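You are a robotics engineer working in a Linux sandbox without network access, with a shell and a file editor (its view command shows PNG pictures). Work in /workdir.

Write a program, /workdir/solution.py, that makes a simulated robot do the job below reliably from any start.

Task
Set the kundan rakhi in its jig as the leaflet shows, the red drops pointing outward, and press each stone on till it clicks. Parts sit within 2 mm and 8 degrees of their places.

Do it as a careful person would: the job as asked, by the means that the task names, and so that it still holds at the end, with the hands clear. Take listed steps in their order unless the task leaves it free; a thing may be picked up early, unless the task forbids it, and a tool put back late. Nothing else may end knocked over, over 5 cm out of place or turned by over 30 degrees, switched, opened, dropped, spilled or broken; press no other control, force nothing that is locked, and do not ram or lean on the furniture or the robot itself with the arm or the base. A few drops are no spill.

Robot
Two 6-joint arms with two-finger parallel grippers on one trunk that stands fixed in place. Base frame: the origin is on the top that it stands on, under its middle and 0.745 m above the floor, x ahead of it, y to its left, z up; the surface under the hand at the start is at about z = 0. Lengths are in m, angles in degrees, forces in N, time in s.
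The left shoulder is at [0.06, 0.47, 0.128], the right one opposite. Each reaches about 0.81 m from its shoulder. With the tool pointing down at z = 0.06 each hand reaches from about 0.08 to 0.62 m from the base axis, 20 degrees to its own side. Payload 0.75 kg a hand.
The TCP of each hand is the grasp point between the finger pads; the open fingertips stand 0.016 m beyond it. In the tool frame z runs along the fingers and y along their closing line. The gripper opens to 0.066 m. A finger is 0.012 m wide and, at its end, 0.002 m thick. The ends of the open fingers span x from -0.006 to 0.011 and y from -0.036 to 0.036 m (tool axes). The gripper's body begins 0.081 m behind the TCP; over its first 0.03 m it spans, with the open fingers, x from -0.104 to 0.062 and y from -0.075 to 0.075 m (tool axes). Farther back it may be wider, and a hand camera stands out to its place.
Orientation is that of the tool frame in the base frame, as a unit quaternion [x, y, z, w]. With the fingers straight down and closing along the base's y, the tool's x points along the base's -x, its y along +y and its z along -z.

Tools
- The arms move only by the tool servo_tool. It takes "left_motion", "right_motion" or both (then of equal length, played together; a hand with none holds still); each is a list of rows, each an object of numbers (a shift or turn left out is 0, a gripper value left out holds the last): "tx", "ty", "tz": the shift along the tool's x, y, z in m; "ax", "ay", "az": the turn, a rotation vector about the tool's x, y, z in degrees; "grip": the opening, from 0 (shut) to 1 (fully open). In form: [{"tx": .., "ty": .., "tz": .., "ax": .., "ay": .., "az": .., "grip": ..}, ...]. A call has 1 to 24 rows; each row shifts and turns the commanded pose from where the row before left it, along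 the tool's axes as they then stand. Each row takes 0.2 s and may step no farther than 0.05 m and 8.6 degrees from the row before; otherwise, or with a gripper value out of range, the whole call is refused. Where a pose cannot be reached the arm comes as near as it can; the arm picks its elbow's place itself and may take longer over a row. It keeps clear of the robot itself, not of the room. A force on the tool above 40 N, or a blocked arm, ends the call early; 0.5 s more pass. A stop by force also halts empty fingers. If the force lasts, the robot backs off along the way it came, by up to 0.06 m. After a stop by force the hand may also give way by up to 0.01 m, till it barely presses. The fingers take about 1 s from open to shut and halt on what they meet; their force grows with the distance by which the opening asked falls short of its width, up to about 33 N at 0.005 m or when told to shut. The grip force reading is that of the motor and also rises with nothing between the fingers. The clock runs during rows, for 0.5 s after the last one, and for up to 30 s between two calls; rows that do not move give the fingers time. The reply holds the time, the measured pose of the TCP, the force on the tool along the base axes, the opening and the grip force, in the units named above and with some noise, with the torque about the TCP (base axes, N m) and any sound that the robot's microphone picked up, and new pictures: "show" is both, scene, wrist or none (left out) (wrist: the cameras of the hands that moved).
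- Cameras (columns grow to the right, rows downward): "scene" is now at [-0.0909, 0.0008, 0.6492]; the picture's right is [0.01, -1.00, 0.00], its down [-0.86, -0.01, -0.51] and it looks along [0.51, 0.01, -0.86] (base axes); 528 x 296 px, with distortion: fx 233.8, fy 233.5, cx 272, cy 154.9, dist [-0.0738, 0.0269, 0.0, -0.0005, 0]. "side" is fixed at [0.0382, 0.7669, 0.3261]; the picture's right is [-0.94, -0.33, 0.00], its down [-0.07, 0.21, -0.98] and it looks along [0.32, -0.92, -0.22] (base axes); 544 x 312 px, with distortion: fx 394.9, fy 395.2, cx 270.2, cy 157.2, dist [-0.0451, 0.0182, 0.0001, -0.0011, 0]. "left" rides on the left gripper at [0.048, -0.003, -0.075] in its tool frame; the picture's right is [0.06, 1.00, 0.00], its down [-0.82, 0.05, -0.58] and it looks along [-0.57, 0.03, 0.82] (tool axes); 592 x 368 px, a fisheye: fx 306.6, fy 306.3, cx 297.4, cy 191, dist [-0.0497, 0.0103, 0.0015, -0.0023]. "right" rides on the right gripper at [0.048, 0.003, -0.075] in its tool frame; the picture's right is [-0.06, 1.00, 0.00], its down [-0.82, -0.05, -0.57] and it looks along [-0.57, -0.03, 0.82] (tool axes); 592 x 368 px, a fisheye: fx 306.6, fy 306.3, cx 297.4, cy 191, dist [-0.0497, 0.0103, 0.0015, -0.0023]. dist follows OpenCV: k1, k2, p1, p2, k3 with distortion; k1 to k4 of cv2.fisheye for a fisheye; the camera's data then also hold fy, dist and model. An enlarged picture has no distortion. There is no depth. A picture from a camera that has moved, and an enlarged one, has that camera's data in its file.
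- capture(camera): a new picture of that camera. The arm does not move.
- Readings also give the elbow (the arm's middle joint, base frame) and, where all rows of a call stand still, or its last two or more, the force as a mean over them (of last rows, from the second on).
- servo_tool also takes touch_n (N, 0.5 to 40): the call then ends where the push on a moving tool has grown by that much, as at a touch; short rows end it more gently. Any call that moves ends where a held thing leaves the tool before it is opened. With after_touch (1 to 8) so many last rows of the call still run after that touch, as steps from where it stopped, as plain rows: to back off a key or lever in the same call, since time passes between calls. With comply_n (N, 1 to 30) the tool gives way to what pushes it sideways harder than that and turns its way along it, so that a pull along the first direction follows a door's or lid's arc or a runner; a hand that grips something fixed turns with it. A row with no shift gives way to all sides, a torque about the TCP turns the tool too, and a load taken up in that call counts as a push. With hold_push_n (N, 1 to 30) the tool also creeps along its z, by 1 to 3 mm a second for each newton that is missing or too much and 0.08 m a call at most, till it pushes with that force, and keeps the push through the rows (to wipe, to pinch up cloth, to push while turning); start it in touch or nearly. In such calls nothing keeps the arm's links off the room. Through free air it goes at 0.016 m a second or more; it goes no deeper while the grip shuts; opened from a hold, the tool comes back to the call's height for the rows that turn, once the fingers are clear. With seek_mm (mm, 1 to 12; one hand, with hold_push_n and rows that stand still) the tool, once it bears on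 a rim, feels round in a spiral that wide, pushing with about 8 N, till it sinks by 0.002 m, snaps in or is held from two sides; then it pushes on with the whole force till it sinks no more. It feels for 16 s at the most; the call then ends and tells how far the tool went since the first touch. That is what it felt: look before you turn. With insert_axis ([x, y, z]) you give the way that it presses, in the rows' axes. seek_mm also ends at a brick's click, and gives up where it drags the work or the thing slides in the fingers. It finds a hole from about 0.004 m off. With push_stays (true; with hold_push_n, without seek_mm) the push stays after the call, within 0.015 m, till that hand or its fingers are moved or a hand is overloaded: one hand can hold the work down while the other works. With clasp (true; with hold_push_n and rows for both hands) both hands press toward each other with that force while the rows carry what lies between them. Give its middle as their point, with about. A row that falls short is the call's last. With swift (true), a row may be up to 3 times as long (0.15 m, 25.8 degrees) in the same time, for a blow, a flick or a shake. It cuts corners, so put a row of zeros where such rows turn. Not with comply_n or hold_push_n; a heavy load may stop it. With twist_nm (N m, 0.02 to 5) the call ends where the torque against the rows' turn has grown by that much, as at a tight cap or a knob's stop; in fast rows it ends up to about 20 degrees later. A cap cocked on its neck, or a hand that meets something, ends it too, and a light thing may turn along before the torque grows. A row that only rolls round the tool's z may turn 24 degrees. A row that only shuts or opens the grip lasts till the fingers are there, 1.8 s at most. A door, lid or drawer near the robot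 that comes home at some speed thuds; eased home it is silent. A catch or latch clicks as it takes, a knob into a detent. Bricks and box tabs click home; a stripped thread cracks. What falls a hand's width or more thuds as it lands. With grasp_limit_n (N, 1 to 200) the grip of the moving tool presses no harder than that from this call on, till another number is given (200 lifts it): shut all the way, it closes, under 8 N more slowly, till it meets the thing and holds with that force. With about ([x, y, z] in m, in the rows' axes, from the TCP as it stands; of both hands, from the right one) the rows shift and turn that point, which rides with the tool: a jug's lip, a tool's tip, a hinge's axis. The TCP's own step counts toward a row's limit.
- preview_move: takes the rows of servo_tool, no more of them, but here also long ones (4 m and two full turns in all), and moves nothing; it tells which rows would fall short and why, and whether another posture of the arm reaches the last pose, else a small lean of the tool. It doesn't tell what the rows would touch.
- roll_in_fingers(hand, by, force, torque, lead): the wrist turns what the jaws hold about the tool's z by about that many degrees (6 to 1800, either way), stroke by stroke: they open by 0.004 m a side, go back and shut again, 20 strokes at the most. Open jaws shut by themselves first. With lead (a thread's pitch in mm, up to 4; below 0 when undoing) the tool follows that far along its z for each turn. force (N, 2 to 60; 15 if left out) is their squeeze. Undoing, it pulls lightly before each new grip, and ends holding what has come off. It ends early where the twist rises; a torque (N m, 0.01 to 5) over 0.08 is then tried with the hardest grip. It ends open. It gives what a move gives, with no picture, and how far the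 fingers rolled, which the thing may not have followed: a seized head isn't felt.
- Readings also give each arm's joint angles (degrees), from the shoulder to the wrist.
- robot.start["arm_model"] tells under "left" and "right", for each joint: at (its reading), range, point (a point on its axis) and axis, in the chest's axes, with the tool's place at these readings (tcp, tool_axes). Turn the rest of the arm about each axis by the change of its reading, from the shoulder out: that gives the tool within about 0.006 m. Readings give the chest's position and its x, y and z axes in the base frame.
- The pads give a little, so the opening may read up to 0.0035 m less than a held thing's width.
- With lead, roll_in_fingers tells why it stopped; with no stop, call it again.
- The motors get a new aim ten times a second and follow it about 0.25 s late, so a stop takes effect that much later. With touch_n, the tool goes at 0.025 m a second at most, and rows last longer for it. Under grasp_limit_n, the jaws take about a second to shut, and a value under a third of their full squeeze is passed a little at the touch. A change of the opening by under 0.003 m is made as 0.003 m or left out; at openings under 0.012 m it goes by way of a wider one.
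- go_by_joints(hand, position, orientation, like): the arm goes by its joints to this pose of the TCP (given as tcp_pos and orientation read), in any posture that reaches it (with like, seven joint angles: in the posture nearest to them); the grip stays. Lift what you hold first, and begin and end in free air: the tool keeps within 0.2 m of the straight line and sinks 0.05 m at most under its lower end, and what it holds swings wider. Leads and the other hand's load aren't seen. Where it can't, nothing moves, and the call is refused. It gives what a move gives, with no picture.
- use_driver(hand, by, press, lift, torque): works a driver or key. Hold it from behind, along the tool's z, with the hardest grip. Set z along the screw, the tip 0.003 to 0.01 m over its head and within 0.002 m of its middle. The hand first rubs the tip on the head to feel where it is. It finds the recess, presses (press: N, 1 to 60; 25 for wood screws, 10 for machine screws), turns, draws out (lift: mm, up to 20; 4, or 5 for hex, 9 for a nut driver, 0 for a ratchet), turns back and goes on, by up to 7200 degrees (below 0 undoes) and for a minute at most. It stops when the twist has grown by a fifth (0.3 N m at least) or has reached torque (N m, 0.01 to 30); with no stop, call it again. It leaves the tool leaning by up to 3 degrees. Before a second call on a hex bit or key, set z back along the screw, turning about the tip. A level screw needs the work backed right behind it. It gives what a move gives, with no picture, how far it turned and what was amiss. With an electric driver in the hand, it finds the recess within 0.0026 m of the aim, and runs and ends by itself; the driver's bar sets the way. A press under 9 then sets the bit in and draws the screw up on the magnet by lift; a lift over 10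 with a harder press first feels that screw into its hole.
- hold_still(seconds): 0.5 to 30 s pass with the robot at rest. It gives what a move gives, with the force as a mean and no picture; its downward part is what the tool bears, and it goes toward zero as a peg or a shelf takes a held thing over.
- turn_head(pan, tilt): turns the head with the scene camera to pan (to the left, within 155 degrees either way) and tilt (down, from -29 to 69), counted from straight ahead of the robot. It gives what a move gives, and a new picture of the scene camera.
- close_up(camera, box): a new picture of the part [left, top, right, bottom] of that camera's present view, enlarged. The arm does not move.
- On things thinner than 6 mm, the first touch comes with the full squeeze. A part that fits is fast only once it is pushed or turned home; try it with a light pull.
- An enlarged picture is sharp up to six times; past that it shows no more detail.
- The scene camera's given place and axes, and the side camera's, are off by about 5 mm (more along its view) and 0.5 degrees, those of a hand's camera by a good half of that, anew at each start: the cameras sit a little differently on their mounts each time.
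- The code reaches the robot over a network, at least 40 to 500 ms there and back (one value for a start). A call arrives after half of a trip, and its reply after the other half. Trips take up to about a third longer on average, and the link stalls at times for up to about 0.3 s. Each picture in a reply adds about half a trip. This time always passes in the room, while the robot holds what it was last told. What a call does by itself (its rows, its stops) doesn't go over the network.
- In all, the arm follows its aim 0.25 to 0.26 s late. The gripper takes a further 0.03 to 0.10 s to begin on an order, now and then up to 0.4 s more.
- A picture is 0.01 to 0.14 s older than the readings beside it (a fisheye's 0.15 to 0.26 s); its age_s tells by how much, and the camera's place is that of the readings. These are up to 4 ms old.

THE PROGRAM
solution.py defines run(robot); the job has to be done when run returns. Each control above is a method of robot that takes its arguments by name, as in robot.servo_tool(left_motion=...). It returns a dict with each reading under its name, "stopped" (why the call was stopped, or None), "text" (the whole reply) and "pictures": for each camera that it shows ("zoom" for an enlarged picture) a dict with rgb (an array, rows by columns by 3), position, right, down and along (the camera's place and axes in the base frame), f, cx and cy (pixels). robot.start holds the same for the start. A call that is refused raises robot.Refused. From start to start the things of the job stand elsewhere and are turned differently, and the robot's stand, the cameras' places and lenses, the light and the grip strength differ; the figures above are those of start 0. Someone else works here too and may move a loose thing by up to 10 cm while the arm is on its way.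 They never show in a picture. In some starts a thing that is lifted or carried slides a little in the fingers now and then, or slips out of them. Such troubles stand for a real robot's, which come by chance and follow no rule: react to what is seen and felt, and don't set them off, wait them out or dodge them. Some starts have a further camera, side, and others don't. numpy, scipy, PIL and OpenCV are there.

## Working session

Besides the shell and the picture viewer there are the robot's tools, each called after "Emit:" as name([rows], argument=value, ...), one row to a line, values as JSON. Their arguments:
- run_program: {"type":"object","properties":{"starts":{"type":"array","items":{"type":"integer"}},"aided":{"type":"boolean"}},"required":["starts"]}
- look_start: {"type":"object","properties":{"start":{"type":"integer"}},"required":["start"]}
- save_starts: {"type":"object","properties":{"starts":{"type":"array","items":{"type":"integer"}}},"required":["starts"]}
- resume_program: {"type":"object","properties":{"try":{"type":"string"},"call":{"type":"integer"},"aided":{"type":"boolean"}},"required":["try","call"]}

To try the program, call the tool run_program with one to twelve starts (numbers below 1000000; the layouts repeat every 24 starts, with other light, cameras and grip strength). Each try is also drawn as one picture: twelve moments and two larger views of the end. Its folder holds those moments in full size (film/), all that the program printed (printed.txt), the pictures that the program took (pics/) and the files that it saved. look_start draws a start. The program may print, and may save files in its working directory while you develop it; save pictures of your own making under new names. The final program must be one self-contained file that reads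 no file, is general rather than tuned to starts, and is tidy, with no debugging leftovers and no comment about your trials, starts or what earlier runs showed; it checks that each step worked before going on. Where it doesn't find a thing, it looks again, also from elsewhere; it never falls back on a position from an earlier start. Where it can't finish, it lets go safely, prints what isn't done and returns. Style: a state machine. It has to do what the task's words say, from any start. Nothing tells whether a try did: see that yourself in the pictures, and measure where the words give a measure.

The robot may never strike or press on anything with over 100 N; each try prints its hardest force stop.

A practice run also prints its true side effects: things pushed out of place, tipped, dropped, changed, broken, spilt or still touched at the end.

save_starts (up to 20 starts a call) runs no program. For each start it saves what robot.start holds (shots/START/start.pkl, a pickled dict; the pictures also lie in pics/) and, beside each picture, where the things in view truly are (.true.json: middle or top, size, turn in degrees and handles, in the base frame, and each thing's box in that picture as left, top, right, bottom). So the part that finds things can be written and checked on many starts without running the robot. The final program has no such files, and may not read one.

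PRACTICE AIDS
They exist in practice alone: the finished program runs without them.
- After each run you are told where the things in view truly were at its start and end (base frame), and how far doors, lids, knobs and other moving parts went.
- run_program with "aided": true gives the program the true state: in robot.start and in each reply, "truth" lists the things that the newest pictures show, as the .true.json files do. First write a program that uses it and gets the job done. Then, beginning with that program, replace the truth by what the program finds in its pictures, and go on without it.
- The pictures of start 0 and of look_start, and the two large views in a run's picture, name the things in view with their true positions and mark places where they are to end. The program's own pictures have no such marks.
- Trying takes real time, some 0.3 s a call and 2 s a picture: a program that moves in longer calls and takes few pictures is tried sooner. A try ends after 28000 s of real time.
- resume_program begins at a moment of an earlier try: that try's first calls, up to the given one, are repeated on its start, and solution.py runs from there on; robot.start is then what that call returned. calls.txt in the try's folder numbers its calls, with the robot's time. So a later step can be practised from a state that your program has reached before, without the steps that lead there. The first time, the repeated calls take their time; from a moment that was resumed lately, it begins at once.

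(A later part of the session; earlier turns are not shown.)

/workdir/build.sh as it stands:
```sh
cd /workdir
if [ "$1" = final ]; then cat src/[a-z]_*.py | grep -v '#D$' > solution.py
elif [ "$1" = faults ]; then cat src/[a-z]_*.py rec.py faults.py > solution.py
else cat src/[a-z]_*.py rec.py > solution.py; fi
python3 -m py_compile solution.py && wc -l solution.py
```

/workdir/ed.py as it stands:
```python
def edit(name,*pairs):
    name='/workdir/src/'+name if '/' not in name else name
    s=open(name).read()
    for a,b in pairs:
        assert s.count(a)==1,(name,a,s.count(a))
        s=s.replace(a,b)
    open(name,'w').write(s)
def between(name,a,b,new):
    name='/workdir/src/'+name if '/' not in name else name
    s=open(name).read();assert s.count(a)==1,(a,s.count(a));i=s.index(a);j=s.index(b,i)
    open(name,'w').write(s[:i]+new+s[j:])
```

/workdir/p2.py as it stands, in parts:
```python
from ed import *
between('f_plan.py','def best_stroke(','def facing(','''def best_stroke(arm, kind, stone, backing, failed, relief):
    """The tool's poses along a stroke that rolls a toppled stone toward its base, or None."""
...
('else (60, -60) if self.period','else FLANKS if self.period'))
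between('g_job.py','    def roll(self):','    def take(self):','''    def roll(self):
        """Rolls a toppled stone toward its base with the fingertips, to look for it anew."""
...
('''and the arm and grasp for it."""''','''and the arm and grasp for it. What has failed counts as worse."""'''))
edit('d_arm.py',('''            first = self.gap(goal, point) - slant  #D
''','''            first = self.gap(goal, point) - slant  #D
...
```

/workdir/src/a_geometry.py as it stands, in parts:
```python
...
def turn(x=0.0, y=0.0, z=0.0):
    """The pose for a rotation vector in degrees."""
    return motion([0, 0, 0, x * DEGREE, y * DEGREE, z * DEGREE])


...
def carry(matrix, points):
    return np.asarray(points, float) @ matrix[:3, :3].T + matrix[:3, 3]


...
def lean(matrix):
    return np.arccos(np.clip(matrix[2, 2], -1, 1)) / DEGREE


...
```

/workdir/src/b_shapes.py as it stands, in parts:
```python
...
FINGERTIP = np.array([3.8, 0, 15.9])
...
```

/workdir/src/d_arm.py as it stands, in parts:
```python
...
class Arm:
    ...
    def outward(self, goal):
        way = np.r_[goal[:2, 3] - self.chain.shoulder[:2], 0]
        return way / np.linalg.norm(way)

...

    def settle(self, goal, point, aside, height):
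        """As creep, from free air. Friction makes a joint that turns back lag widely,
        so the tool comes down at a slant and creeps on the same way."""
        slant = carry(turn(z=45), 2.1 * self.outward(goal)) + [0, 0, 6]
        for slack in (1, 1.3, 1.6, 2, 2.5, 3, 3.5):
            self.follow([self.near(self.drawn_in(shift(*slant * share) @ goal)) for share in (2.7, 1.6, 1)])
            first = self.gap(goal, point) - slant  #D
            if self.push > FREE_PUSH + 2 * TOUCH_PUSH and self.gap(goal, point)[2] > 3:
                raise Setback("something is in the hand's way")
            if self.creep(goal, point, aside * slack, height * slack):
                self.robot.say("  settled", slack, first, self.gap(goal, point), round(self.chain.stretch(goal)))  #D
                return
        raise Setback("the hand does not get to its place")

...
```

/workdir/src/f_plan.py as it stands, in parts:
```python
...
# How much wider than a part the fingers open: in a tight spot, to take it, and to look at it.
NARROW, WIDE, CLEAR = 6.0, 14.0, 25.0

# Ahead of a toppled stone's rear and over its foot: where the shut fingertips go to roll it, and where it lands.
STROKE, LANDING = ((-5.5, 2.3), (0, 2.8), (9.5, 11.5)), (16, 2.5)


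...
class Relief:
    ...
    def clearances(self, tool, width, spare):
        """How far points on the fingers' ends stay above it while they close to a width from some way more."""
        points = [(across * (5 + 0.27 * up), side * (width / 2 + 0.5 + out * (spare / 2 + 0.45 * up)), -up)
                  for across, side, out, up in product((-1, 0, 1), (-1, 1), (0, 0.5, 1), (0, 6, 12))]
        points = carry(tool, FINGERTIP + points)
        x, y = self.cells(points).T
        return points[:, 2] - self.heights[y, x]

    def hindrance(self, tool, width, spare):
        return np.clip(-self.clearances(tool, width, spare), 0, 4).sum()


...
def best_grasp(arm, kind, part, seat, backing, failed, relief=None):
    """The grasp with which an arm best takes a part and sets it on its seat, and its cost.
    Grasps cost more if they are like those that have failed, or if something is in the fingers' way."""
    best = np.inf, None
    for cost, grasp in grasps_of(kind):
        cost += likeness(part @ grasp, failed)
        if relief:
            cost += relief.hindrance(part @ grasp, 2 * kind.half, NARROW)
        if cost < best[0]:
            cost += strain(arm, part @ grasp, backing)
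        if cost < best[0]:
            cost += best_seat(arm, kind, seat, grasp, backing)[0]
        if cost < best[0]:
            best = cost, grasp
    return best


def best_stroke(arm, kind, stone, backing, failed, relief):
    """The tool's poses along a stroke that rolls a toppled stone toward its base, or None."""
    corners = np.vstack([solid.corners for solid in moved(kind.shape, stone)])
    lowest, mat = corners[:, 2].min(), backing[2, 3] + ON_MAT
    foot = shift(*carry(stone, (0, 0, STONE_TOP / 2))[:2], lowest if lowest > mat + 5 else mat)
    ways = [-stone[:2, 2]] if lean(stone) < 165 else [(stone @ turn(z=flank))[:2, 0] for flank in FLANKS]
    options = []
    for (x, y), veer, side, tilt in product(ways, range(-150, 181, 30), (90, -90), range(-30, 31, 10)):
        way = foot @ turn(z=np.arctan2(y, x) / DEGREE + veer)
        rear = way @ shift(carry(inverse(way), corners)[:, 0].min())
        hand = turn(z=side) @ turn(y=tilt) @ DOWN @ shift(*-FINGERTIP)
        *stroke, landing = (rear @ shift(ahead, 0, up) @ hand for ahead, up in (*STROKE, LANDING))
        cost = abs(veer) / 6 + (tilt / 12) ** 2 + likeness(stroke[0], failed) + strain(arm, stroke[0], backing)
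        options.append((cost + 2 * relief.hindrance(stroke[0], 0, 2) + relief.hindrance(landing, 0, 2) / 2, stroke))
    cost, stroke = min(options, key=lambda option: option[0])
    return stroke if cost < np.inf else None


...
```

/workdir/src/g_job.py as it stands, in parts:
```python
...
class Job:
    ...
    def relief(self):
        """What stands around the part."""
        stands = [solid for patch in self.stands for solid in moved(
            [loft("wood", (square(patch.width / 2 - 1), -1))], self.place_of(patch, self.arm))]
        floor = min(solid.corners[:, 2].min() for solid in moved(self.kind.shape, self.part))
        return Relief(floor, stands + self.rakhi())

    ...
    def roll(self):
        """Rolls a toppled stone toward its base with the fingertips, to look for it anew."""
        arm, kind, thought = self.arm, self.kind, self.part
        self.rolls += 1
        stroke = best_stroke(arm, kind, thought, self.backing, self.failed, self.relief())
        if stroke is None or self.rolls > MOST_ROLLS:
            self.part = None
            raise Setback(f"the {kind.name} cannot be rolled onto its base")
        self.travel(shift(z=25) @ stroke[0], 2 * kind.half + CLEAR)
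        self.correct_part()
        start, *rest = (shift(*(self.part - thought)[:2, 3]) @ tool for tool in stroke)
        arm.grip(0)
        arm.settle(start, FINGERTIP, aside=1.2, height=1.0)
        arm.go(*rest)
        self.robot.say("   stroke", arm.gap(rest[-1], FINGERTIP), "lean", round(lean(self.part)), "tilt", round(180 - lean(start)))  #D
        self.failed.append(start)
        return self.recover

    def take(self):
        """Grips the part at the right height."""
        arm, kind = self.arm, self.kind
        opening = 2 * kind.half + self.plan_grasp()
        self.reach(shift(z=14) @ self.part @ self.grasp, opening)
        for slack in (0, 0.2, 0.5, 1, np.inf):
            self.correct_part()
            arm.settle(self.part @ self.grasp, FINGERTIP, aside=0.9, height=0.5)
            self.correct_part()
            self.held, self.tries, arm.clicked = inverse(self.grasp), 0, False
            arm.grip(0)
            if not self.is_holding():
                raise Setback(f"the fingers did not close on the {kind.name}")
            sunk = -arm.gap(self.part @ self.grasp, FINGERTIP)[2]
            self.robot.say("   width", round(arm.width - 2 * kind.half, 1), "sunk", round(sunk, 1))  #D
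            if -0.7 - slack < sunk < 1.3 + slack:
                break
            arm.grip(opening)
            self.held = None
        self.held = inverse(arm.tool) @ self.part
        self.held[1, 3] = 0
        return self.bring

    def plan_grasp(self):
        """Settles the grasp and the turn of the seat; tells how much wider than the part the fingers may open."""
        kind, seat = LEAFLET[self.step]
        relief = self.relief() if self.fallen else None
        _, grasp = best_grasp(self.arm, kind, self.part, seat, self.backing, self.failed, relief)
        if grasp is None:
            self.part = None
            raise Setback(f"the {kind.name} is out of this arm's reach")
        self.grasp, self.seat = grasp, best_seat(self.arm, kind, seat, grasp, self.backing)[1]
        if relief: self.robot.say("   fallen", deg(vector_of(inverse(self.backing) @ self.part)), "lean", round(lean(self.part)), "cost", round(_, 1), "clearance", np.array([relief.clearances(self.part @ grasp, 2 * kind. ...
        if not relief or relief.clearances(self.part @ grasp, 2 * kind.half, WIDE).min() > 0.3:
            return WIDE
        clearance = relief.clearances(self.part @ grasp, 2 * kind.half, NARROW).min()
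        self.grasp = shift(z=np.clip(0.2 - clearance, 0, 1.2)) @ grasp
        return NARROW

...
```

View /tmp/m.png

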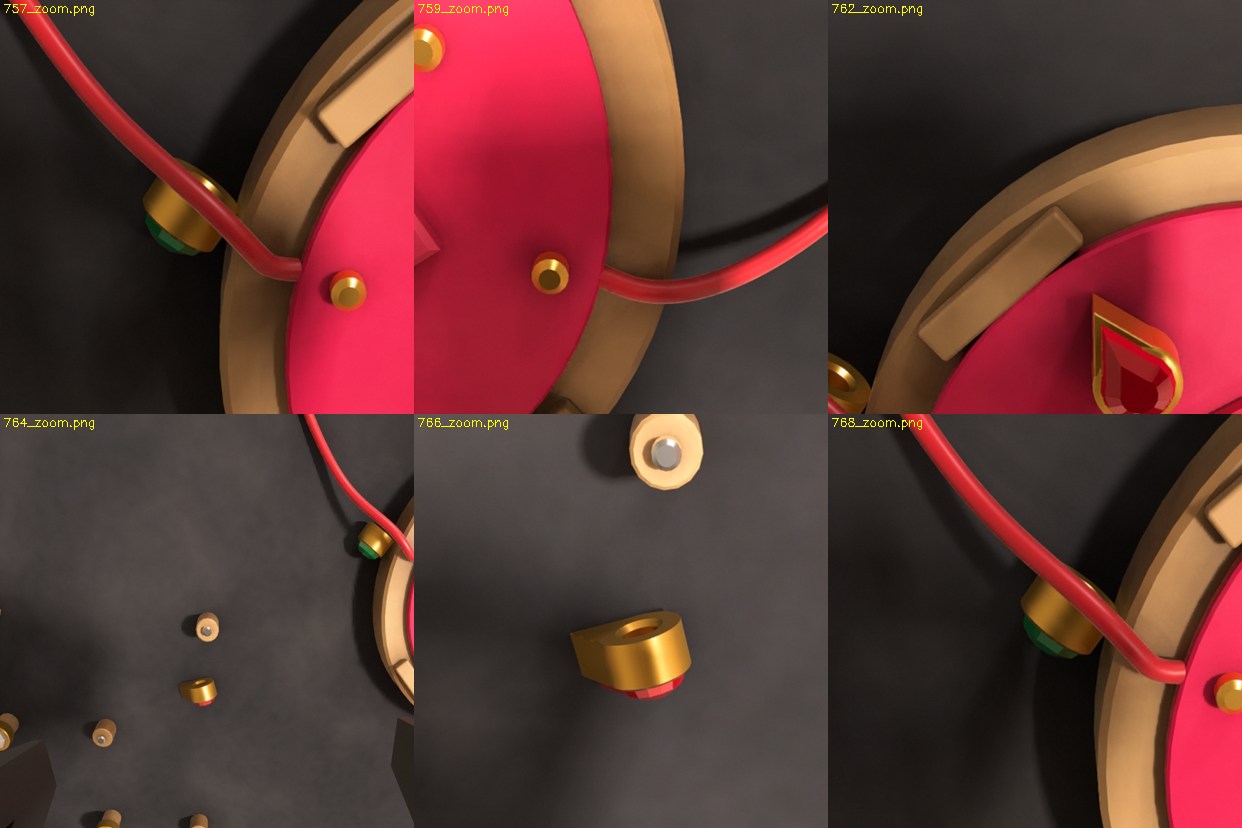

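```bash
cd /workdir && python3 - <<'E'
from ed import *
edit('f_plan.py',
("""# Ahead of a toppled stone's rear and over its foot: where the shut fingertips go to roll it, and where it lands.
STROKE, LANDING = ((-5.5, 2.3), (0, 2.8), (9.5, 11.5)), (16, 2.5)
""","""MOST_HINDRANCE = 20

# Ahead of a toppled stone's rear and over its foot: where the shut fingertips go to lift it
# off its face or to tip it from its flank onto its base, and where it lands.
LIFTING, TIPPING, LANDING = ((-5.5, 2.0), (0, 2.7), (9.5, 8.7)), ((-5.5, 6.3), (10.5, 11.3)), (16, 2.5)
"""),
("""NARROW, WIDE, CLEAR = 6.0, 14.0, 25.0

""","""NARROW, WIDE, CLEAR = 6.0, 14.0, 25.0
"""),
("""        return np.clip(-self.clearances(tool, width, spare), 0, 4).sum()
""","""        \"\"\"The cost of what the fingers would brush against.\"\"\"
        return np.clip(-self.clearances(tool, width, spare), 0, 4).sum()

    def toll(self, tool, width, spare):
        \"\"\"As hindrance, but infinite where the fingers do not get in.\"\"\"
        cost = self.hindrance(tool, width, spare)
        return cost if cost < MOST_HINDRANCE else np.inf
"""),
("cost += relief.hindrance(part @ grasp","cost += relief.toll(part @ grasp"),
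("""    options = []
    for (x, y), veer""","""    path, options = LIFTING if lean(stone) > 110 else TIPPING, []
    for (x, y), veer"""),
("(*STROKE, LANDING)","(*path, LANDING)"),
("""        options.append((cost + 2 * relief.hindrance(stroke[0], 0, 2) + relief.hindrance(landing, 0, 2) / 2, stroke))
""","""        cost += sum(relief.toll(tool, 0, 2) for tool in (stroke[0], *stroke)) + relief.hindrance(landing, 6, 8) / 3
        options.append((cost, stroke))
"""))
edit('d_arm.py',
("""    def settle(self, goal, point, aside, height):
        \"\"\"As creep, from free air. Friction makes a joint that turns back lag widely,
        so the tool comes down at a slant and creeps on the same way.\"\"\"
        slant = carry(turn(z=45), 2.1 * self.outward(goal)) + [0, 0, 6]
""","""    def settle(self, goal, point, aside, height, cramped=False):
        \"\"\"As creep, from free air. Friction makes a joint that turns back lag widely,
        so where there is room the tool comes down at a slant and creeps on the same way.\"\"\"
        slant = carry(turn(z=45), (0.5 if cramped else 2.1) * self.outward(goal)) + [0, 0, 6]
"""))
edit('g_job.py',
("arm.settle(start, FINGERTIP, aside=1.2, height=1.0)","arm.settle(start, FINGERTIP, aside=1.5, height=0.8, cramped=True)"),
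("arm.settle(self.part @ self.grasp, FINGERTIP, aside=0.9, height=0.5)","arm.settle(self.part @ self.grasp, FINGERTIP, aside=0.9, height=0.5, cramped=self.fallen)"),
("is out of this arm's reach","lies where these fingers cannot take it"))
E
sed -n 1,20p src/f_plan.py; sh build.sh final; rm -rf old/src_044; cp -r src old/src_044
```

```text
# ------------------------------------------------------------------- planning

# Corners of the gripper's body in the tool frame.
BODY = np.array(list(product((-104, 62), (-75, 75), (-81, -111))), float)
LEAFLET_FOOT = 165.0
LEAFLET_SLOPE = np.tan(25 * DEGREE)

# Heights over the backing's felt.
ON_STAND, ON_MAT, TRAVEL_HEIGHT = -7.0, -17.0, 42.0

# How much wider than a part the fingers open: in a tight spot, to take it, and to look at it.
NARROW, WIDE, CLEAR = 6.0, 14.0, 25.0
MOST_HINDRANCE = 20

# Ahead of a toppled stone's rear and over its foot: where the shut fingertips go to lift it
# off its face or to tip it from its flank onto its base, and where it lands.
LIFTING, TIPPING, LANDING = ((-5.5, 2.0), (0, 2.7), (9.5, 8.7)), ((-5.5, 6.3), (10.5, 11.3)), (16, 2.5)

1684 solution.py
```

Emit:
run_program(starts=[682,695,708,721,734,747,760,773,786,799,812,825])

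```text
start 682: the program ran to its end; ended at 790 s after 615 calls; force stops 0; side effects: none; picture: runs/044_start682/film.png
truly, at the start (base frame, m): crystal border middle [0.435, 0.145, 0.023], turned -90.0 degrees; ball chain border middle [0.353, 0.22, 0.023], turned -90.0 degrees; ruby border middle [0.435, 0.22, 0.023], turned -90.0 degrees; centre tile middle [0.365, 0.147, 0.022], turned -90.0 degrees; drop stone middle [0.458, -0.095, 0.024], turned 0.0 degrees; drop stone middle [0.458, -0.175, 0.024], turned 0.0 degrees; drop stone middle [0.414, -0.135, 0.024], turned 0.0 degrees; drop stone middle [0.37, -0.215, 0.024], turned 0.0 degrees; round stone middle [0.455, -0.135, 0.024], turned -90.0 degrees; round stone middle [0.411, -0.215, 0.024], turned -90.0 degrees; round stone middle [0.367, -0.095, 0.024], turned -90.0 degrees; round stone middle [0.367, -0.175, 0.024], turned -90.0 degrees; round stone middle [0.411, -0.175, 0.024], turned -90.0 degrees; rakhi backing middle [0.348, 0.015, 0.034], turned -90.0 degrees; rakhi tie middle [0.305, 0.119, 0.014]; rakhi board middle [0.373, 0.015, 0.014], turned -90.0 degrees
truly, at the end (base frame, m): crystal border middle [0.347, 0.015, 0.03], turned -132.0 degrees; ball chain border middle [0.348, 0.015, 0.033], turned -132.0 degrees; ruby border middle [0.348, 0.015, 0.036], turned -131.0 degrees; centre tile middle [0.347, 0.014, 0.038], turned -41.0 degrees; drop stone middle [0.325, 0.035, 0.031], turned 138.0 degrees; drop stone middle [0.368, 0.037, 0.031], turned 48.0 degrees; drop stone middle [0.327, -0.008, 0.031], turned -132.0 degrees; drop stone middle [0.37, -0.006, 0.031], turned -45.0 degrees; round stone middle [0.31, 0.013, 0.031], turned -89.0 degrees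; round stone middle [0.349, -0.022, 0.031], turned -41.0 degrees; round stone middle [0.385, 0.016, 0.031], turned 48.0 degrees; round stone middle [0.346, 0.052, 0.031], turned -41.0 degrees; round stone middle [0.347, 0.015, 0.044], turned -87.0 degrees; orange t-shirt middle [0.371, 0.455, 0.032], its own corners (two of the hem, then the upper outer ends) [[0.292, 0.45, 0.001], [0.364, 0.458, 0.001], [0.42, 0.356, 0.001], [0.316, 0.531, 0.001]], the middle of its top edge [0.455, 0.432, 0.005], 20% lying open; rakhi tie middle [0.304, 0.119, 0.014]
Step 2: the ball chain border does not go over its step

start 695: the program ran to its end; ended at 710 s after 561 calls; force stops 0; side effects: none; picture: runs/044_start695/film.png
truly, at the start (base frame, m): crystal border middle [0.385, 0.045, 0.023], turned -90.0 degrees; ball chain border middle [0.303, 0.12, 0.023], turned -90.0 degrees; ruby border middle [0.385, 0.12, 0.023], turned -90.0 degrees; centre tile middle [0.315, 0.047, 0.022], turned -90.0 degrees; drop stone middle [0.408, -0.195, 0.024], turned 0.0 degrees; drop stone middle [0.408, -0.275, 0.024], turned 0.0 degrees; drop stone middle [0.364, -0.235, 0.024], turned 0.0 degrees; drop stone middle [0.32, -0.315, 0.024], turned 0.0 degrees; round stone middle [0.405, -0.235, 0.024], turned -90.0 degrees; round stone middle [0.361, -0.315, 0.024], turned -90.0 degrees; round stone middle [0.317, -0.195, 0.024], turned -90.0 degrees; round stone middle [0.317, -0.275, 0.024], turned -90.0 degrees; round stone middle [0.361, -0.275, 0.024], turned -90.0 degrees; rakhi tie middle [0.255, 0.019, 0.014]; rakhi backing middle [0.298, -0.085, 0.034], turned -90.0 degrees; rakhi board middle [0.323, -0.085, 0.014], turned -90.0 degrees
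truly, at the end (base frame, m): crystal border middle [0.298, -0.085, 0.03], turned -135.0 degrees; ball chain border middle [0.297, -0.085, 0.033], turned -45.0 degrees; ruby border middle [0.297, -0.085, 0.036], turned -45.0 degrees; centre tile middle [0.297, -0.085, 0.038], turned -45.0 degrees; drop stone middle [0.275, -0.107, 0.031], turned -136.0 degrees; drop stone middle [0.276, -0.063, 0.031], turned 134.0 degrees; drop stone middle [0.319, -0.107, 0.031], turned -45.0 degrees; drop stone middle [0.319, -0.063, 0.031], turned 47.0 degrees; round stone middle [0.26, -0.085, 0.031], turned -92.0 degrees; round stone middle [0.297, -0.122, 0.031], turned -46.0 degrees; round stone middle [0.298, -0.048, 0.031], turned -45.0 degrees; round stone middle [0.334, -0.085, 0.031], turned -134.0 degrees; round stone middle [0.297, -0.085, 0.044], turned -90.0 degrees; orange t-shirt middle [0.321, 0.354, 0.032], its own corners (two of the hem, then the upper outer ends) [[0.242, 0.35, 0.001], [0.314, 0.358, 0.001], [0.37, 0.256, 0.001], [0.266, 0.431, 0.001]], the middle of its top edge [0.405, 0.332, 0.005], 20% lying open; rakhi tie middle [0.257, -0.188, 0.014]; rakhi backing middle [0.297, -0.085, 0.034], turned -90.0 degrees
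Step 3: the ruby border has slid in the fingers

start 708: the program ran to its end; ended at 740 s after 641 calls; force stops 0; side effects: none; picture: runs/044_start708/film.png
truly, at the start (base frame, m): crystal border middle [0.385, 0.195, 0.023], turned -90.0 degrees; ball chain border middle [0.303, 0.27, 0.023], turned -90.0 degrees; ruby border middle [0.385, 0.27, 0.023], turned -90.0 degrees; centre tile middle [0.315, 0.197, 0.022], turned -90.0 degrees; drop stone middle [0.408, -0.045, 0.024], turned 0.0 degrees; drop stone middle [0.408, -0.125, 0.024], turned 0.0 degrees; drop stone middle [0.364, -0.085, 0.024], turned 0.0 degrees; drop stone middle [0.32, -0.165, 0.024], turned 0.0 degrees; round stone middle [0.405, -0.085, 0.024], turned -90.0 degrees; round stone middle [0.361, -0.165, 0.024], turned -90.0 degrees; round stone middle [0.317, -0.045, 0.024], turned -90.0 degrees; round stone middle [0.317, -0.125, 0.024], turned -90.0 degrees; round stone middle [0.361, -0.125, 0.024], turned -90.0 degrees; rakhi backing middle [0.298, 0.065, 0.034], turned -90.0 degrees; rakhi tie middle [0.258, -0.038, 0.014]; rakhi board middle [0.323, 0.065, 0.014], turned -90.0 degrees
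truly, at the end (base frame, m): crystal border middle [0.297, 0.065, 0.03], turned -135.0 degrees; ball chain border middle [0.297, 0.065, 0.033], turned -135.0 degrees; ruby border middle [0.297, 0.065, 0.036], turned -136.0 degrees; centre tile middle [0.297, 0.065, 0.038], turned -46.0 degrees; drop stone middle [0.275, 0.043, 0.031], turned -136.0 degrees; drop stone middle [0.319, 0.087, 0.031], turned 44.0 degrees; drop stone middle [0.275, 0.087, 0.031], turned 135.0 degrees; drop stone middle [0.319, 0.043, 0.031], turned -45.0 degrees; round stone middle [0.297, 0.102, 0.031], turned -44.0 degrees; round stone middle [0.297, 0.028, 0.031], turned -45.0 degrees; round stone middle [0.334, 0.065, 0.031], turned -44.0 degrees; round stone middle [0.26, 0.065, 0.031], turned 43.0 degrees; round stone middle [0.297, 0.065, 0.044], turned -90.0 degrees; orange t-shirt middle [0.321, 0.504, 0.032], its own corners (two of the hem, then the upper outer ends) [[0.242, 0.5, 0.001], [0.314, 0.508, 0.001], [0.37, 0.406, 0.001], [0.266, 0.581, 0.001]], the middle of its top edge [0.405, 0.482, 0.005], 20% lying open; rakhi tie middle [0.255, 0.168, 0.014]
Step 11: the green stone does not get down to its stud

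start 721: the program ran to its end; ended at 643 s after 537 calls; force stops 0; side effects: none; picture: runs/044_start721/film.png
truly, at the start (base frame, m): crystal border middle [0.385, 0.145, 0.023], turned -90.0 degrees; ball chain border middle [0.303, 0.22, 0.023], turned -90.0 degrees; ruby border middle [0.385, 0.22, 0.023], turned -90.0 degrees; centre tile middle [0.315, 0.147, 0.022], turned -90.0 degrees; drop stone middle [0.408, -0.095, 0.024], turned 0.0 degrees; drop stone middle [0.408, -0.175, 0.024], turned 0.0 degrees; drop stone middle [0.364, -0.135, 0.024], turned 0.0 degrees; drop stone middle [0.32, -0.215, 0.024], turned 0.0 degrees; round stone middle [0.405, -0.135, 0.024], turned -90.0 degrees; round stone middle [0.361, -0.215, 0.024], turned -90.0 degrees; round stone middle [0.317, -0.095, 0.024], turned -90.0 degrees; round stone middle [0.317, -0.175, 0.024], turned -90.0 degrees; round stone middle [0.361, -0.175, 0.024], turned -90.0 degrees; rakhi backing middle [0.298, 0.015, 0.034], turned -90.0 degrees; rakhi board middle [0.323, 0.015, 0.014], turned -90.0 degrees; rakhi tie middle [0.255, 0.119, 0.014]
truly, at the end (base frame, m): crystal border middle [0.298, 0.016, 0.03], turned -139.0 degrees; ball chain border middle [0.298, 0.016, 0.033], turned -50.0 degrees; ruby border middle [0.298, 0.016, 0.036], turned -140.0 degrees; centre tile middle [0.298, 0.016, 0.038], turned -50.0 degrees; drop stone middle [0.275, -0.004, 0.031], turned -139.0 degrees; drop stone middle [0.321, 0.036, 0.031], turned 44.0 degrees; drop stone middle [0.278, 0.039, 0.031], turned 131.0 degrees; drop stone middle [0.318, -0.008, 0.031], turned -48.0 degrees; round stone middle [0.261, 0.019, 0.031], turned -95.0 degrees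; round stone middle [0.335, 0.013, 0.031], turned -139.0 degrees; round stone middle [0.295, -0.021, 0.031], turned -50.0 degrees; round stone middle [0.301, 0.053, 0.031], turned -47.0 degrees; round stone middle [0.298, 0.016, 0.044], turned -95.0 degrees; orange t-shirt middle [0.321, 0.454, 0.032], its own corners (two of the hem, then the upper outer ends) [[0.242, 0.45, 0.001], [0.314, 0.458, 0.001], [0.37, 0.356, 0.001], [0.266, 0.531, 0.001]], the middle of its top edge [0.405, 0.432, 0.005], 20% lying open; rakhi tie middle [0.257, 0.118, 0.014]

start 734: the program ran to its end; ended at 661 s after 546 calls; force stops 0; side effects: none; picture: runs/044_start734/film.png
truly, at the start (base frame, m): crystal border middle [0.385, 0.195, 0.023], turned -90.0 degrees; ball chain border middle [0.303, 0.27, 0.023], turned -90.0 degrees; ruby border middle [0.385, 0.27, 0.023], turned -90.0 degrees; centre tile middle [0.315, 0.197, 0.022], turned -90.0 degrees; drop stone middle [0.408, -0.045, 0.024], turned 0.0 degrees; drop stone middle [0.408, -0.125, 0.024], turned 0.0 degrees; drop stone middle [0.364, -0.085, 0.024], turned 0.0 degrees; drop stone middle [0.32, -0.165, 0.024], turned 0.0 degrees; round stone middle [0.405, -0.085, 0.024], turned -90.0 degrees; round stone middle [0.361, -0.165, 0.024], turned -90.0 degrees; round stone middle [0.317, -0.045, 0.024], turned -90.0 degrees; round stone middle [0.317, -0.125, 0.024], turned -90.0 degrees; round stone middle [0.361, -0.125, 0.024], turned -90.0 degrees; rakhi backing middle [0.298, 0.065, 0.034], turned -90.0 degrees; rakhi tie middle [0.255, 0.169, 0.014]; rakhi board middle [0.323, 0.065, 0.014], turned -90.0 degrees
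truly, at the end (base frame, m): crystal border middle [0.297, 0.065, 0.03], turned -129.0 degrees; ball chain border middle [0.297, 0.065, 0.033], turned -129.0 degrees; ruby border middle [0.297, 0.065, 0.036], turned -128.0 degrees; centre tile middle [0.297, 0.065, 0.038], turned -39.0 degrees; drop stone middle [0.278, 0.041, 0.031], turned -129.0 degrees; drop stone middle [0.317, 0.089, 0.031], turned 50.0 degrees; drop stone middle [0.273, 0.084, 0.031], turned 143.0 degrees; drop stone middle [0.321, 0.046, 0.031], turned -38.0 degrees; round stone middle [0.26, 0.061, 0.031], turned 4.0 degrees; round stone middle [0.301, 0.028, 0.031], turned -40.0 degrees; round stone middle [0.334, 0.069, 0.031], turned -40.0 degrees; round stone middle [0.294, 0.102, 0.031], turned 140.0 degrees; round stone middle [0.297, 0.065, 0.044], turned -84.0 degrees; orange t-shirt middle [0.321, 0.505, 0.032], its own corners (two of the hem, then the upper outer ends) [[0.242, 0.5, 0.001], [0.314, 0.508, 0.001], [0.37, 0.406, 0.001], [0.266, 0.581, 0.001]], the middle of its top edge [0.405, 0.482, 0.005], 20% lying open; rakhi tie middle [0.254, 0.169, 0.014]

start 747: the program ran to its end; ended at 964 s after 606 calls; force stops 0; side effects: none; picture: runs/044_start747/film.png
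truly, at the start (base frame, m): crystal border middle [0.385, 0.195, 0.023], turned -90.0 degrees; ball chain border middle [0.303, 0.27, 0.023], turned -90.0 degrees; ruby border middle [0.385, 0.27, 0.023], turned -90.0 degrees; centre tile middle [0.315, 0.197, 0.022], turned -90.0 degrees; drop stone middle [0.408, -0.045, 0.024], turned 0.0 degrees; drop stone middle [0.408, -0.125, 0.024], turned 0.0 degrees; drop stone middle [0.364, -0.085, 0.024], turned 0.0 degrees; drop stone middle [0.32, -0.165, 0.024], turned 0.0 degrees; round stone middle [0.405, -0.085, 0.024], turned -90.0 degrees; round stone middle [0.361, -0.165, 0.024], turned -90.0 degrees; round stone middle [0.317, -0.045, 0.024], turned -90.0 degrees; round stone middle [0.317, -0.125, 0.024], turned -90.0 degrees; round stone middle [0.361, -0.125, 0.024], turned -90.0 degrees; rakhi backing middle [0.298, 0.065, 0.034], turned -90.0 degrees; rakhi tie middle [0.255, 0.169, 0.014]; rakhi board middle [0.323, 0.065, 0.014], turned -90.0 degrees
truly, at the end (base frame, m): crystal border middle [0.297, 0.065, 0.03], turned -137.0 degrees; ball chain border middle [0.297, 0.066, 0.033], turned -136.0 degrees; ruby border middle [0.297, 0.066, 0.036], turned -136.0 degrees; centre tile middle [0.297, 0.065, 0.038], turned -46.0 degrees; drop stone middle [0.275, 0.044, 0.031], turned -136.0 degrees; drop stone middle [0.32, 0.086, 0.031], turned 43.0 degrees; drop stone middle [0.276, 0.087, 0.031], turned 132.0 degrees; drop stone middle [0.319, 0.043, 0.031], turned -46.0 degrees; round stone middle [0.26, 0.066, 0.031], turned -2.0 degrees; round stone middle [0.296, 0.028, 0.031], turned -47.0 degrees; round stone middle [0.335, 0.064, 0.031], turned -46.0 degrees; round stone middle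 [0.298, 0.102, 0.031], turned 134.0 degrees; round stone middle [0.297, 0.065, 0.044], turned -91.0 degrees; orange t-shirt middle [0.321, 0.505, 0.032], its own corners (two of the hem, then the upper outer ends) [[0.242, 0.5, 0.001], [0.314, 0.508, 0.001], [0.37, 0.406, 0.001], [0.266, 0.581, 0.001]], the middle of its top edge [0.405, 0.482, 0.005], 20% lying open; rakhi tie middle [0.255, 0.169, 0.014]; rakhi leaflet middle [0.571, 0.125, 0.133], turned -92.0 degrees

start 760: the program ran to its end; ended at 684 s after 538 calls; force stops 0; side effects: none; picture: runs/044_start760/film.png
truly, at the start (base frame, m): crystal border middle [0.385, 0.195, 0.023], turned -90.0 degrees; ball chain border middle [0.303, 0.27, 0.023], turned -90.0 degrees; ruby border middle [0.385, 0.27, 0.023], turned -90.0 degrees; centre tile middle [0.315, 0.197, 0.022], turned -90.0 degrees; drop stone middle [0.408, -0.045, 0.024], turned 0.0 degrees; drop stone middle [0.408, -0.125, 0.024], turned 0.0 degrees; drop stone middle [0.364, -0.085, 0.024], turned 0.0 degrees; drop stone middle [0.32, -0.165, 0.024], turned 0.0 degrees; round stone middle [0.405, -0.085, 0.024], turned -90.0 degrees; round stone middle [0.361, -0.165, 0.024], turned -90.0 degrees; round stone middle [0.317, -0.045, 0.024], turned -90.0 degrees; round stone middle [0.317, -0.125, 0.024], turned -90.0 degrees; round stone middle [0.361, -0.125, 0.024], turned -90.0 degrees; rakhi tie middle [0.255, 0.169, 0.014]; rakhi tie middle [0.258, -0.037, 0.014]; rakhi backing middle [0.298, 0.065, 0.034], turned -90.0 degrees
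truly, at the end (base frame, m): crystal border middle [0.298, 0.065, 0.03], turned -135.0 degrees; ball chain border middle [0.297, 0.065, 0.033], turned -135.0 degrees; ruby border middle [0.297, 0.065, 0.036], turned -135.0 degrees; centre tile middle [0.297, 0.065, 0.038], turned -135.0 degrees; drop stone middle [0.276, 0.043, 0.031], turned -136.0 degrees; drop stone middle [0.32, 0.086, 0.031], turned 45.0 degrees; drop stone middle [0.276, 0.087, 0.031], turned 135.0 degrees; drop stone middle [0.32, 0.043, 0.031], turned -46.0 degrees; round stone middle [0.261, 0.065, 0.031], turned 0.0 degrees; round stone middle [0.298, 0.027, 0.031], turned -47.0 degrees; round stone middle [0.335, 0.064, 0.031], turned -46.0 degrees; round stone middle [0.298, 0.102, 0.031], turned 136.0 degrees; round stone middle [0.298, 0.065, 0.044], turned -92.0 degrees; orange t-shirt middle [0.321, 0.505, 0.032], its own corners (two of the hem, then the upper outer ends) [[0.242, 0.5, 0.001], [0.314, 0.508, 0.001], [0.37, 0.406, 0.001], [0.266, 0.581, 0.001]], the middle of its top edge [0.405, 0.482, 0.005], 20% lying open; rakhi tie middle [0.255, 0.168, 0.014]

start 773: the program ran to its end; ended at 586 s after 479 calls; force stops 0; side effects: none; picture: runs/044_start773/film.png
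truly, at the start (base frame, m): crystal border middle [0.385, 0.095, 0.023], turned -90.0 degrees; ball chain border middle [0.303, 0.17, 0.023], turned -90.0 degrees; ruby border middle [0.385, 0.17, 0.023], turned -90.0 degrees; centre tile middle [0.315, 0.097, 0.022], turned -90.0 degrees; drop stone middle [0.408, -0.145, 0.024], turned 0.0 degrees; drop stone middle [0.408, -0.225, 0.024], turned 0.0 degrees; drop stone middle [0.364, -0.185, 0.024], turned 0.0 degrees; drop stone middle [0.32, -0.265, 0.024], turned 0.0 degrees; round stone middle [0.405, -0.185, 0.024], turned -90.0 degrees; round stone middle [0.361, -0.265, 0.024], turned -90.0 degrees; round stone middle [0.317, -0.145, 0.024], turned -90.0 degrees; round stone middle [0.317, -0.225, 0.024], turned -90.0 degrees; round stone middle [0.361, -0.225, 0.024], turned -90.0 degrees; rakhi tie middle [0.255, 0.069, 0.014]; rakhi backing middle [0.298, -0.035, 0.034], turned -90.0 degrees; rakhi tie middle [0.258, -0.138, 0.014]
truly, at the end (base frame, m): crystal border middle [0.297, -0.035, 0.03], turned -48.0 degrees; ball chain border middle [0.298, -0.036, 0.033], turned -48.0 degrees; ruby border middle [0.298, -0.036, 0.036], turned -48.0 degrees; centre tile middle [0.298, -0.035, 0.038], turned -47.0 degrees; drop stone middle [0.275, -0.056, 0.031], turned -138.0 degrees; drop stone middle [0.32, -0.015, 0.031], turned 42.0 degrees; drop stone middle [0.277, -0.013, 0.031], turned 132.0 degrees; drop stone middle [0.318, -0.058, 0.031], turned -46.0 degrees; round stone middle [0.26, -0.034, 0.031], turned -92.0 degrees; round stone middle [0.299, 0.002, 0.031], turned -47.0 degrees; round stone middle [0.296, -0.073, 0.031], turned -48.0 degrees; round stone middle [0.335, -0.038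, 0.031], turned -136.0 degrees; round stone middle [0.298, -0.036, 0.044], turned -92.0 degrees; orange t-shirt middle [0.321, 0.404, 0.032], its own corners (two of the hem, then the upper outer ends) [[0.242, 0.4, 0.001], [0.314, 0.408, 0.001], [0.37, 0.306, 0.001], [0.266, 0.481, 0.001]], the middle of its top edge [0.405, 0.382, 0.005], 20% lying open; rakhi tie middle [0.256, -0.138, 0.014]

start 786: the program ran to its end; ended at 729 s after 518 calls; force stops 0; side effects: none; picture: runs/044_start786/film.png
truly, at the start (base frame, m): crystal border middle [0.385, 0.145, 0.023], turned -90.0 degrees; ball chain border middle [0.303, 0.22, 0.023], turned -90.0 degrees; ruby border middle [0.385, 0.22, 0.023], turned -90.0 degrees; centre tile middle [0.315, 0.147, 0.022], turned -90.0 degrees; drop stone middle [0.408, -0.095, 0.024], turned 0.0 degrees; drop stone middle [0.408, -0.175, 0.024], turned 0.0 degrees; drop stone middle [0.364, -0.135, 0.024], turned 0.0 degrees; drop stone middle [0.32, -0.215, 0.024], turned 0.0 degrees; round stone middle [0.405, -0.135, 0.024], turned -90.0 degrees; round stone middle [0.361, -0.215, 0.024], turned -90.0 degrees; round stone middle [0.317, -0.095, 0.024], turned -90.0 degrees; round stone middle [0.317, -0.175, 0.024], turned -90.0 degrees; round stone middle [0.361, -0.175, 0.024], turned -90.0 degrees; rakhi tie middle [0.255, 0.119, 0.014]; rakhi backing middle [0.298, 0.015, 0.034], turned -90.0 degrees; rakhi board middle [0.323, 0.015, 0.014], turned -90.0 degrees
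truly, at the end (base frame, m): crystal border middle [0.297, 0.015, 0.03], turned -46.0 degrees; ball chain border middle [0.297, 0.015, 0.033], turned -47.0 degrees; ruby border middle [0.297, 0.015, 0.036], turned -137.0 degrees; centre tile middle [0.297, 0.015, 0.038], turned -46.0 degrees; drop stone middle [0.276, 0.037, 0.031], turned 134.0 degrees; drop stone middle [0.319, 0.036, 0.031], turned 45.0 degrees; drop stone middle [0.275, -0.006, 0.031], turned -136.0 degrees; drop stone middle [0.318, -0.007, 0.031], turned -47.0 degrees; round stone middle [0.298, 0.052, 0.031], turned -45.0 degrees; round stone middle [0.296, -0.022, 0.031], turned -46.0 degrees; round stone middle [0.26, 0.016, 0.031], turned -137.0 degrees; round stone middle [0.334, 0.014, 0.031], turned -135.0 degrees; round stone middle [0.297, 0.015, 0.044], turned -47.0 degrees; orange t-shirt middle [0.321, 0.454, 0.032], its own corners (two of the hem, then the upper outer ends) [[0.242, 0.45, 0.001], [0.314, 0.458, 0.001], [0.37, 0.356, 0.001], [0.266, 0.531, 0.001]], the middle of its top edge [0.405, 0.432, 0.005], 20% lying open; rakhi tie middle [0.256, 0.118, 0.014]

start 799: the program ran to its end; ended at 713 s after 517 calls; force stops 0; side effects: none; picture: runs/044_start799/film.png
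truly, at the start (base frame, m): crystal border middle [0.385, 0.195, 0.023], turned -90.0 degrees; ball chain border middle [0.303, 0.27, 0.023], turned -90.0 degrees; ruby border middle [0.385, 0.27, 0.023], turned -90.0 degrees; centre tile middle [0.315, 0.197, 0.022], turned -90.0 degrees; drop stone middle [0.408, -0.045, 0.024], turned 0.0 degrees; drop stone middle [0.408, -0.125, 0.024], turned 0.0 degrees; drop stone middle [0.364, -0.085, 0.024], turned 0.0 degrees; drop stone middle [0.32, -0.165, 0.024], turned 0.0 degrees; round stone middle [0.405, -0.085, 0.024], turned -90.0 degrees; round stone middle [0.361, -0.165, 0.024], turned -90.0 degrees; round stone middle [0.317, -0.045, 0.024], turned -90.0 degrees; round stone middle [0.317, -0.125, 0.024], turned -90.0 degrees; round stone middle [0.361, -0.125, 0.024], turned -90.0 degrees; rakhi tie middle [0.255, 0.169, 0.014]; rakhi backing middle [0.298, 0.065, 0.034], turned -90.0 degrees; rakhi tie middle [0.258, -0.037, 0.014]
truly, at the end (base frame, m): crystal border middle [0.297, 0.065, 0.03], turned -132.0 degrees; ball chain border middle [0.297, 0.065, 0.033], turned -132.0 degrees; ruby border middle [0.297, 0.065, 0.036], turned -132.0 degrees; centre tile middle [0.297, 0.065, 0.038], turned -41.0 degrees; drop stone middle [0.276, 0.042, 0.031], turned -132.0 degrees; drop stone middle [0.318, 0.088, 0.031], turned 48.0 degrees; drop stone middle [0.274, 0.086, 0.031], turned 138.0 degrees; drop stone middle [0.32, 0.044, 0.031], turned -42.0 degrees; round stone middle [0.26, 0.063, 0.031], turned 0.0 degrees; round stone middle [0.295, 0.102, 0.031], turned -41.0 degrees; round stone middle [0.334, 0.067, 0.031], turned -42.0 degrees; round stone middle [0.299, 0.028, 0.031],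 turned -42.0 degrees; round stone middle [0.297, 0.065, 0.044], turned -87.0 degrees; orange t-shirt middle [0.321, 0.505, 0.032], its own corners (two of the hem, then the upper outer ends) [[0.242, 0.5, 0.001], [0.314, 0.508, 0.001], [0.37, 0.406, 0.001], [0.266, 0.581, 0.001]], the middle of its top edge [0.405, 0.482, 0.005], 20% lying open; rakhi tie middle [0.255, 0.169, 0.014]

start 812: the program ran to its end; ended at 602 s after 470 calls; force stops 0; side effects: none; picture: runs/044_start812/film.png
truly, at the start (base frame, m): crystal border middle [0.385, -0.005, 0.023], turned -90.0 degrees; ball chain border middle [0.303, 0.07, 0.023], turned -90.0 degrees; ruby border middle [0.385, 0.07, 0.023], turned -90.0 degrees; centre tile middle [0.315, -0.003, 0.022], turned -90.0 degrees; drop stone middle [0.408, -0.245, 0.024], turned 0.0 degrees; drop stone middle [0.408, -0.325, 0.024], turned 0.0 degrees; drop stone middle [0.364, -0.285, 0.024], turned 0.0 degrees; drop stone middle [0.32, -0.365, 0.024], turned 0.0 degrees; round stone middle [0.405, -0.285, 0.024], turned -90.0 degrees; round stone middle [0.361, -0.365, 0.024], turned -90.0 degrees; round stone middle [0.317, -0.245, 0.024], turned -90.0 degrees; round stone middle [0.317, -0.325, 0.024], turned -90.0 degrees; round stone middle [0.361, -0.325, 0.024], turned -90.0 degrees; orange t-shirt middle [0.321, 0.305, 0.032], its own corners (two of the hem, then the upper outer ends) [[0.242, 0.3, 0.001], [0.314, 0.308, 0.001], [0.37, 0.206, 0.001], [0.266, 0.381, 0.001]], the middle of its top edge [0.405, 0.282, 0.005], 20% lying open; rakhi tie middle [0.258, -0.237, 0.014]
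truly, at the end (base frame, m): crystal border middle [0.298, -0.135, 0.03], turned -134.0 degrees; ball chain border middle [0.298, -0.135, 0.033], turned -134.0 degrees; ruby border middle [0.298, -0.135, 0.036], turned -134.0 degrees; centre tile middle [0.298, -0.135, 0.038], turned -134.0 degrees; drop stone middle [0.276, -0.157, 0.031], turned -135.0 degrees; drop stone middle [0.32, -0.157, 0.031], turned -43.0 degrees; drop stone middle [0.276, -0.114, 0.031], turned 137.0 degrees; drop stone middle [0.319, -0.113, 0.031], turned 47.0 degrees; round stone middle [0.261, -0.136, 0.031], turned -89.0 degrees; round stone middle [0.297, -0.098, 0.031], turned 0.0 degrees; round stone middle [0.335, -0.135, 0.031], turned -132.0 degrees; round stone middle [0.298, -0.172, 0.031], turned -44.0 degrees; round stone middle [0.298, -0.135, 0.044], turned -89.0 degrees; orange t-shirt middle [0.321, 0.305, 0.032], its own corners (two of the hem, then the upper outer ends) [[0.242, 0.3, 0.001], [0.314, 0.308, 0.001], [0.37, 0.206, 0.001], [0.266, 0.381, 0.001]], the middle of its top edge [0.405, 0.282, 0.005], 20% lying open; rakhi tie middle [0.258, -0.237, 0.014]; rakhi backing middle [0.298, -0.135, 0.034], turned -89.0 degrees

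start 825: the program ran to its end; ended at 682 s after 556 calls; force stops 0; side effects: none; picture: runs/044_start825/film.png
truly, at the start (base frame, m): crystal border middle [0.385, 0.145, 0.023], turned -90.0 degrees; ball chain border middle [0.303, 0.22, 0.023], turned -90.0 degrees; ruby border middle [0.385, 0.22, 0.023], turned -90.0 degrees; centre tile middle [0.315, 0.147, 0.022], turned -90.0 degrees; drop stone middle [0.408, -0.095, 0.024], turned 0.0 degrees; drop stone middle [0.408, -0.175, 0.024], turned 0.0 degrees; drop stone middle [0.364, -0.135, 0.024], turned 0.0 degrees; drop stone middle [0.32, -0.215, 0.024], turned 0.0 degrees; round stone middle [0.405, -0.135, 0.024], turned -90.0 degrees; round stone middle [0.361, -0.215, 0.024], turned -90.0 degrees; round stone middle [0.317, -0.095, 0.024], turned -90.0 degrees; round stone middle [0.317, -0.175, 0.024], turned -90.0 degrees; round stone middle [0.361, -0.175, 0.024], turned -90.0 degrees; rakhi tie middle [0.255, 0.119, 0.014]; rakhi backing middle [0.298, 0.015, 0.034], turned -90.0 degrees; rakhi board middle [0.323, 0.015, 0.014], turned -90.0 degrees
truly, at the end (base frame, m): crystal border middle [0.297, 0.015, 0.03], turned -42.0 degrees; ball chain border middle [0.297, 0.015, 0.033], turned -42.0 degrees; ruby border middle [0.297, 0.015, 0.036], turned -131.0 degrees; centre tile middle [0.297, 0.015, 0.038], turned -41.0 degrees; drop stone middle [0.277, -0.009, 0.031], turned -132.0 degrees; drop stone middle [0.318, 0.038, 0.031], turned 49.0 degrees; drop stone middle [0.274, 0.035, 0.031], turned 139.0 degrees; drop stone middle [0.321, -0.006, 0.031], turned -41.0 degrees; round stone middle [0.295, 0.052, 0.031], turned -41.0 degrees;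 round stone middle [0.3, -0.023, 0.031], turned -41.0 degrees; round stone middle [0.26, 0.012, 0.031], turned -131.0 degrees; round stone middle [0.335, 0.017, 0.031], turned -131.0 degrees; round stone middle [0.297, 0.015, 0.044], turned -42.0 degrees; orange t-shirt middle [0.321, 0.454, 0.032], its own corners (two of the hem, then the upper outer ends) [[0.242, 0.45, 0.001], [0.314, 0.458, 0.001], [0.37, 0.356, 0.001], [0.266, 0.531, 0.001]], the middle of its top edge [0.405, 0.432, 0.005], 20% lying open; rakhi tie middle [0.254, 0.119, 0.014]
```

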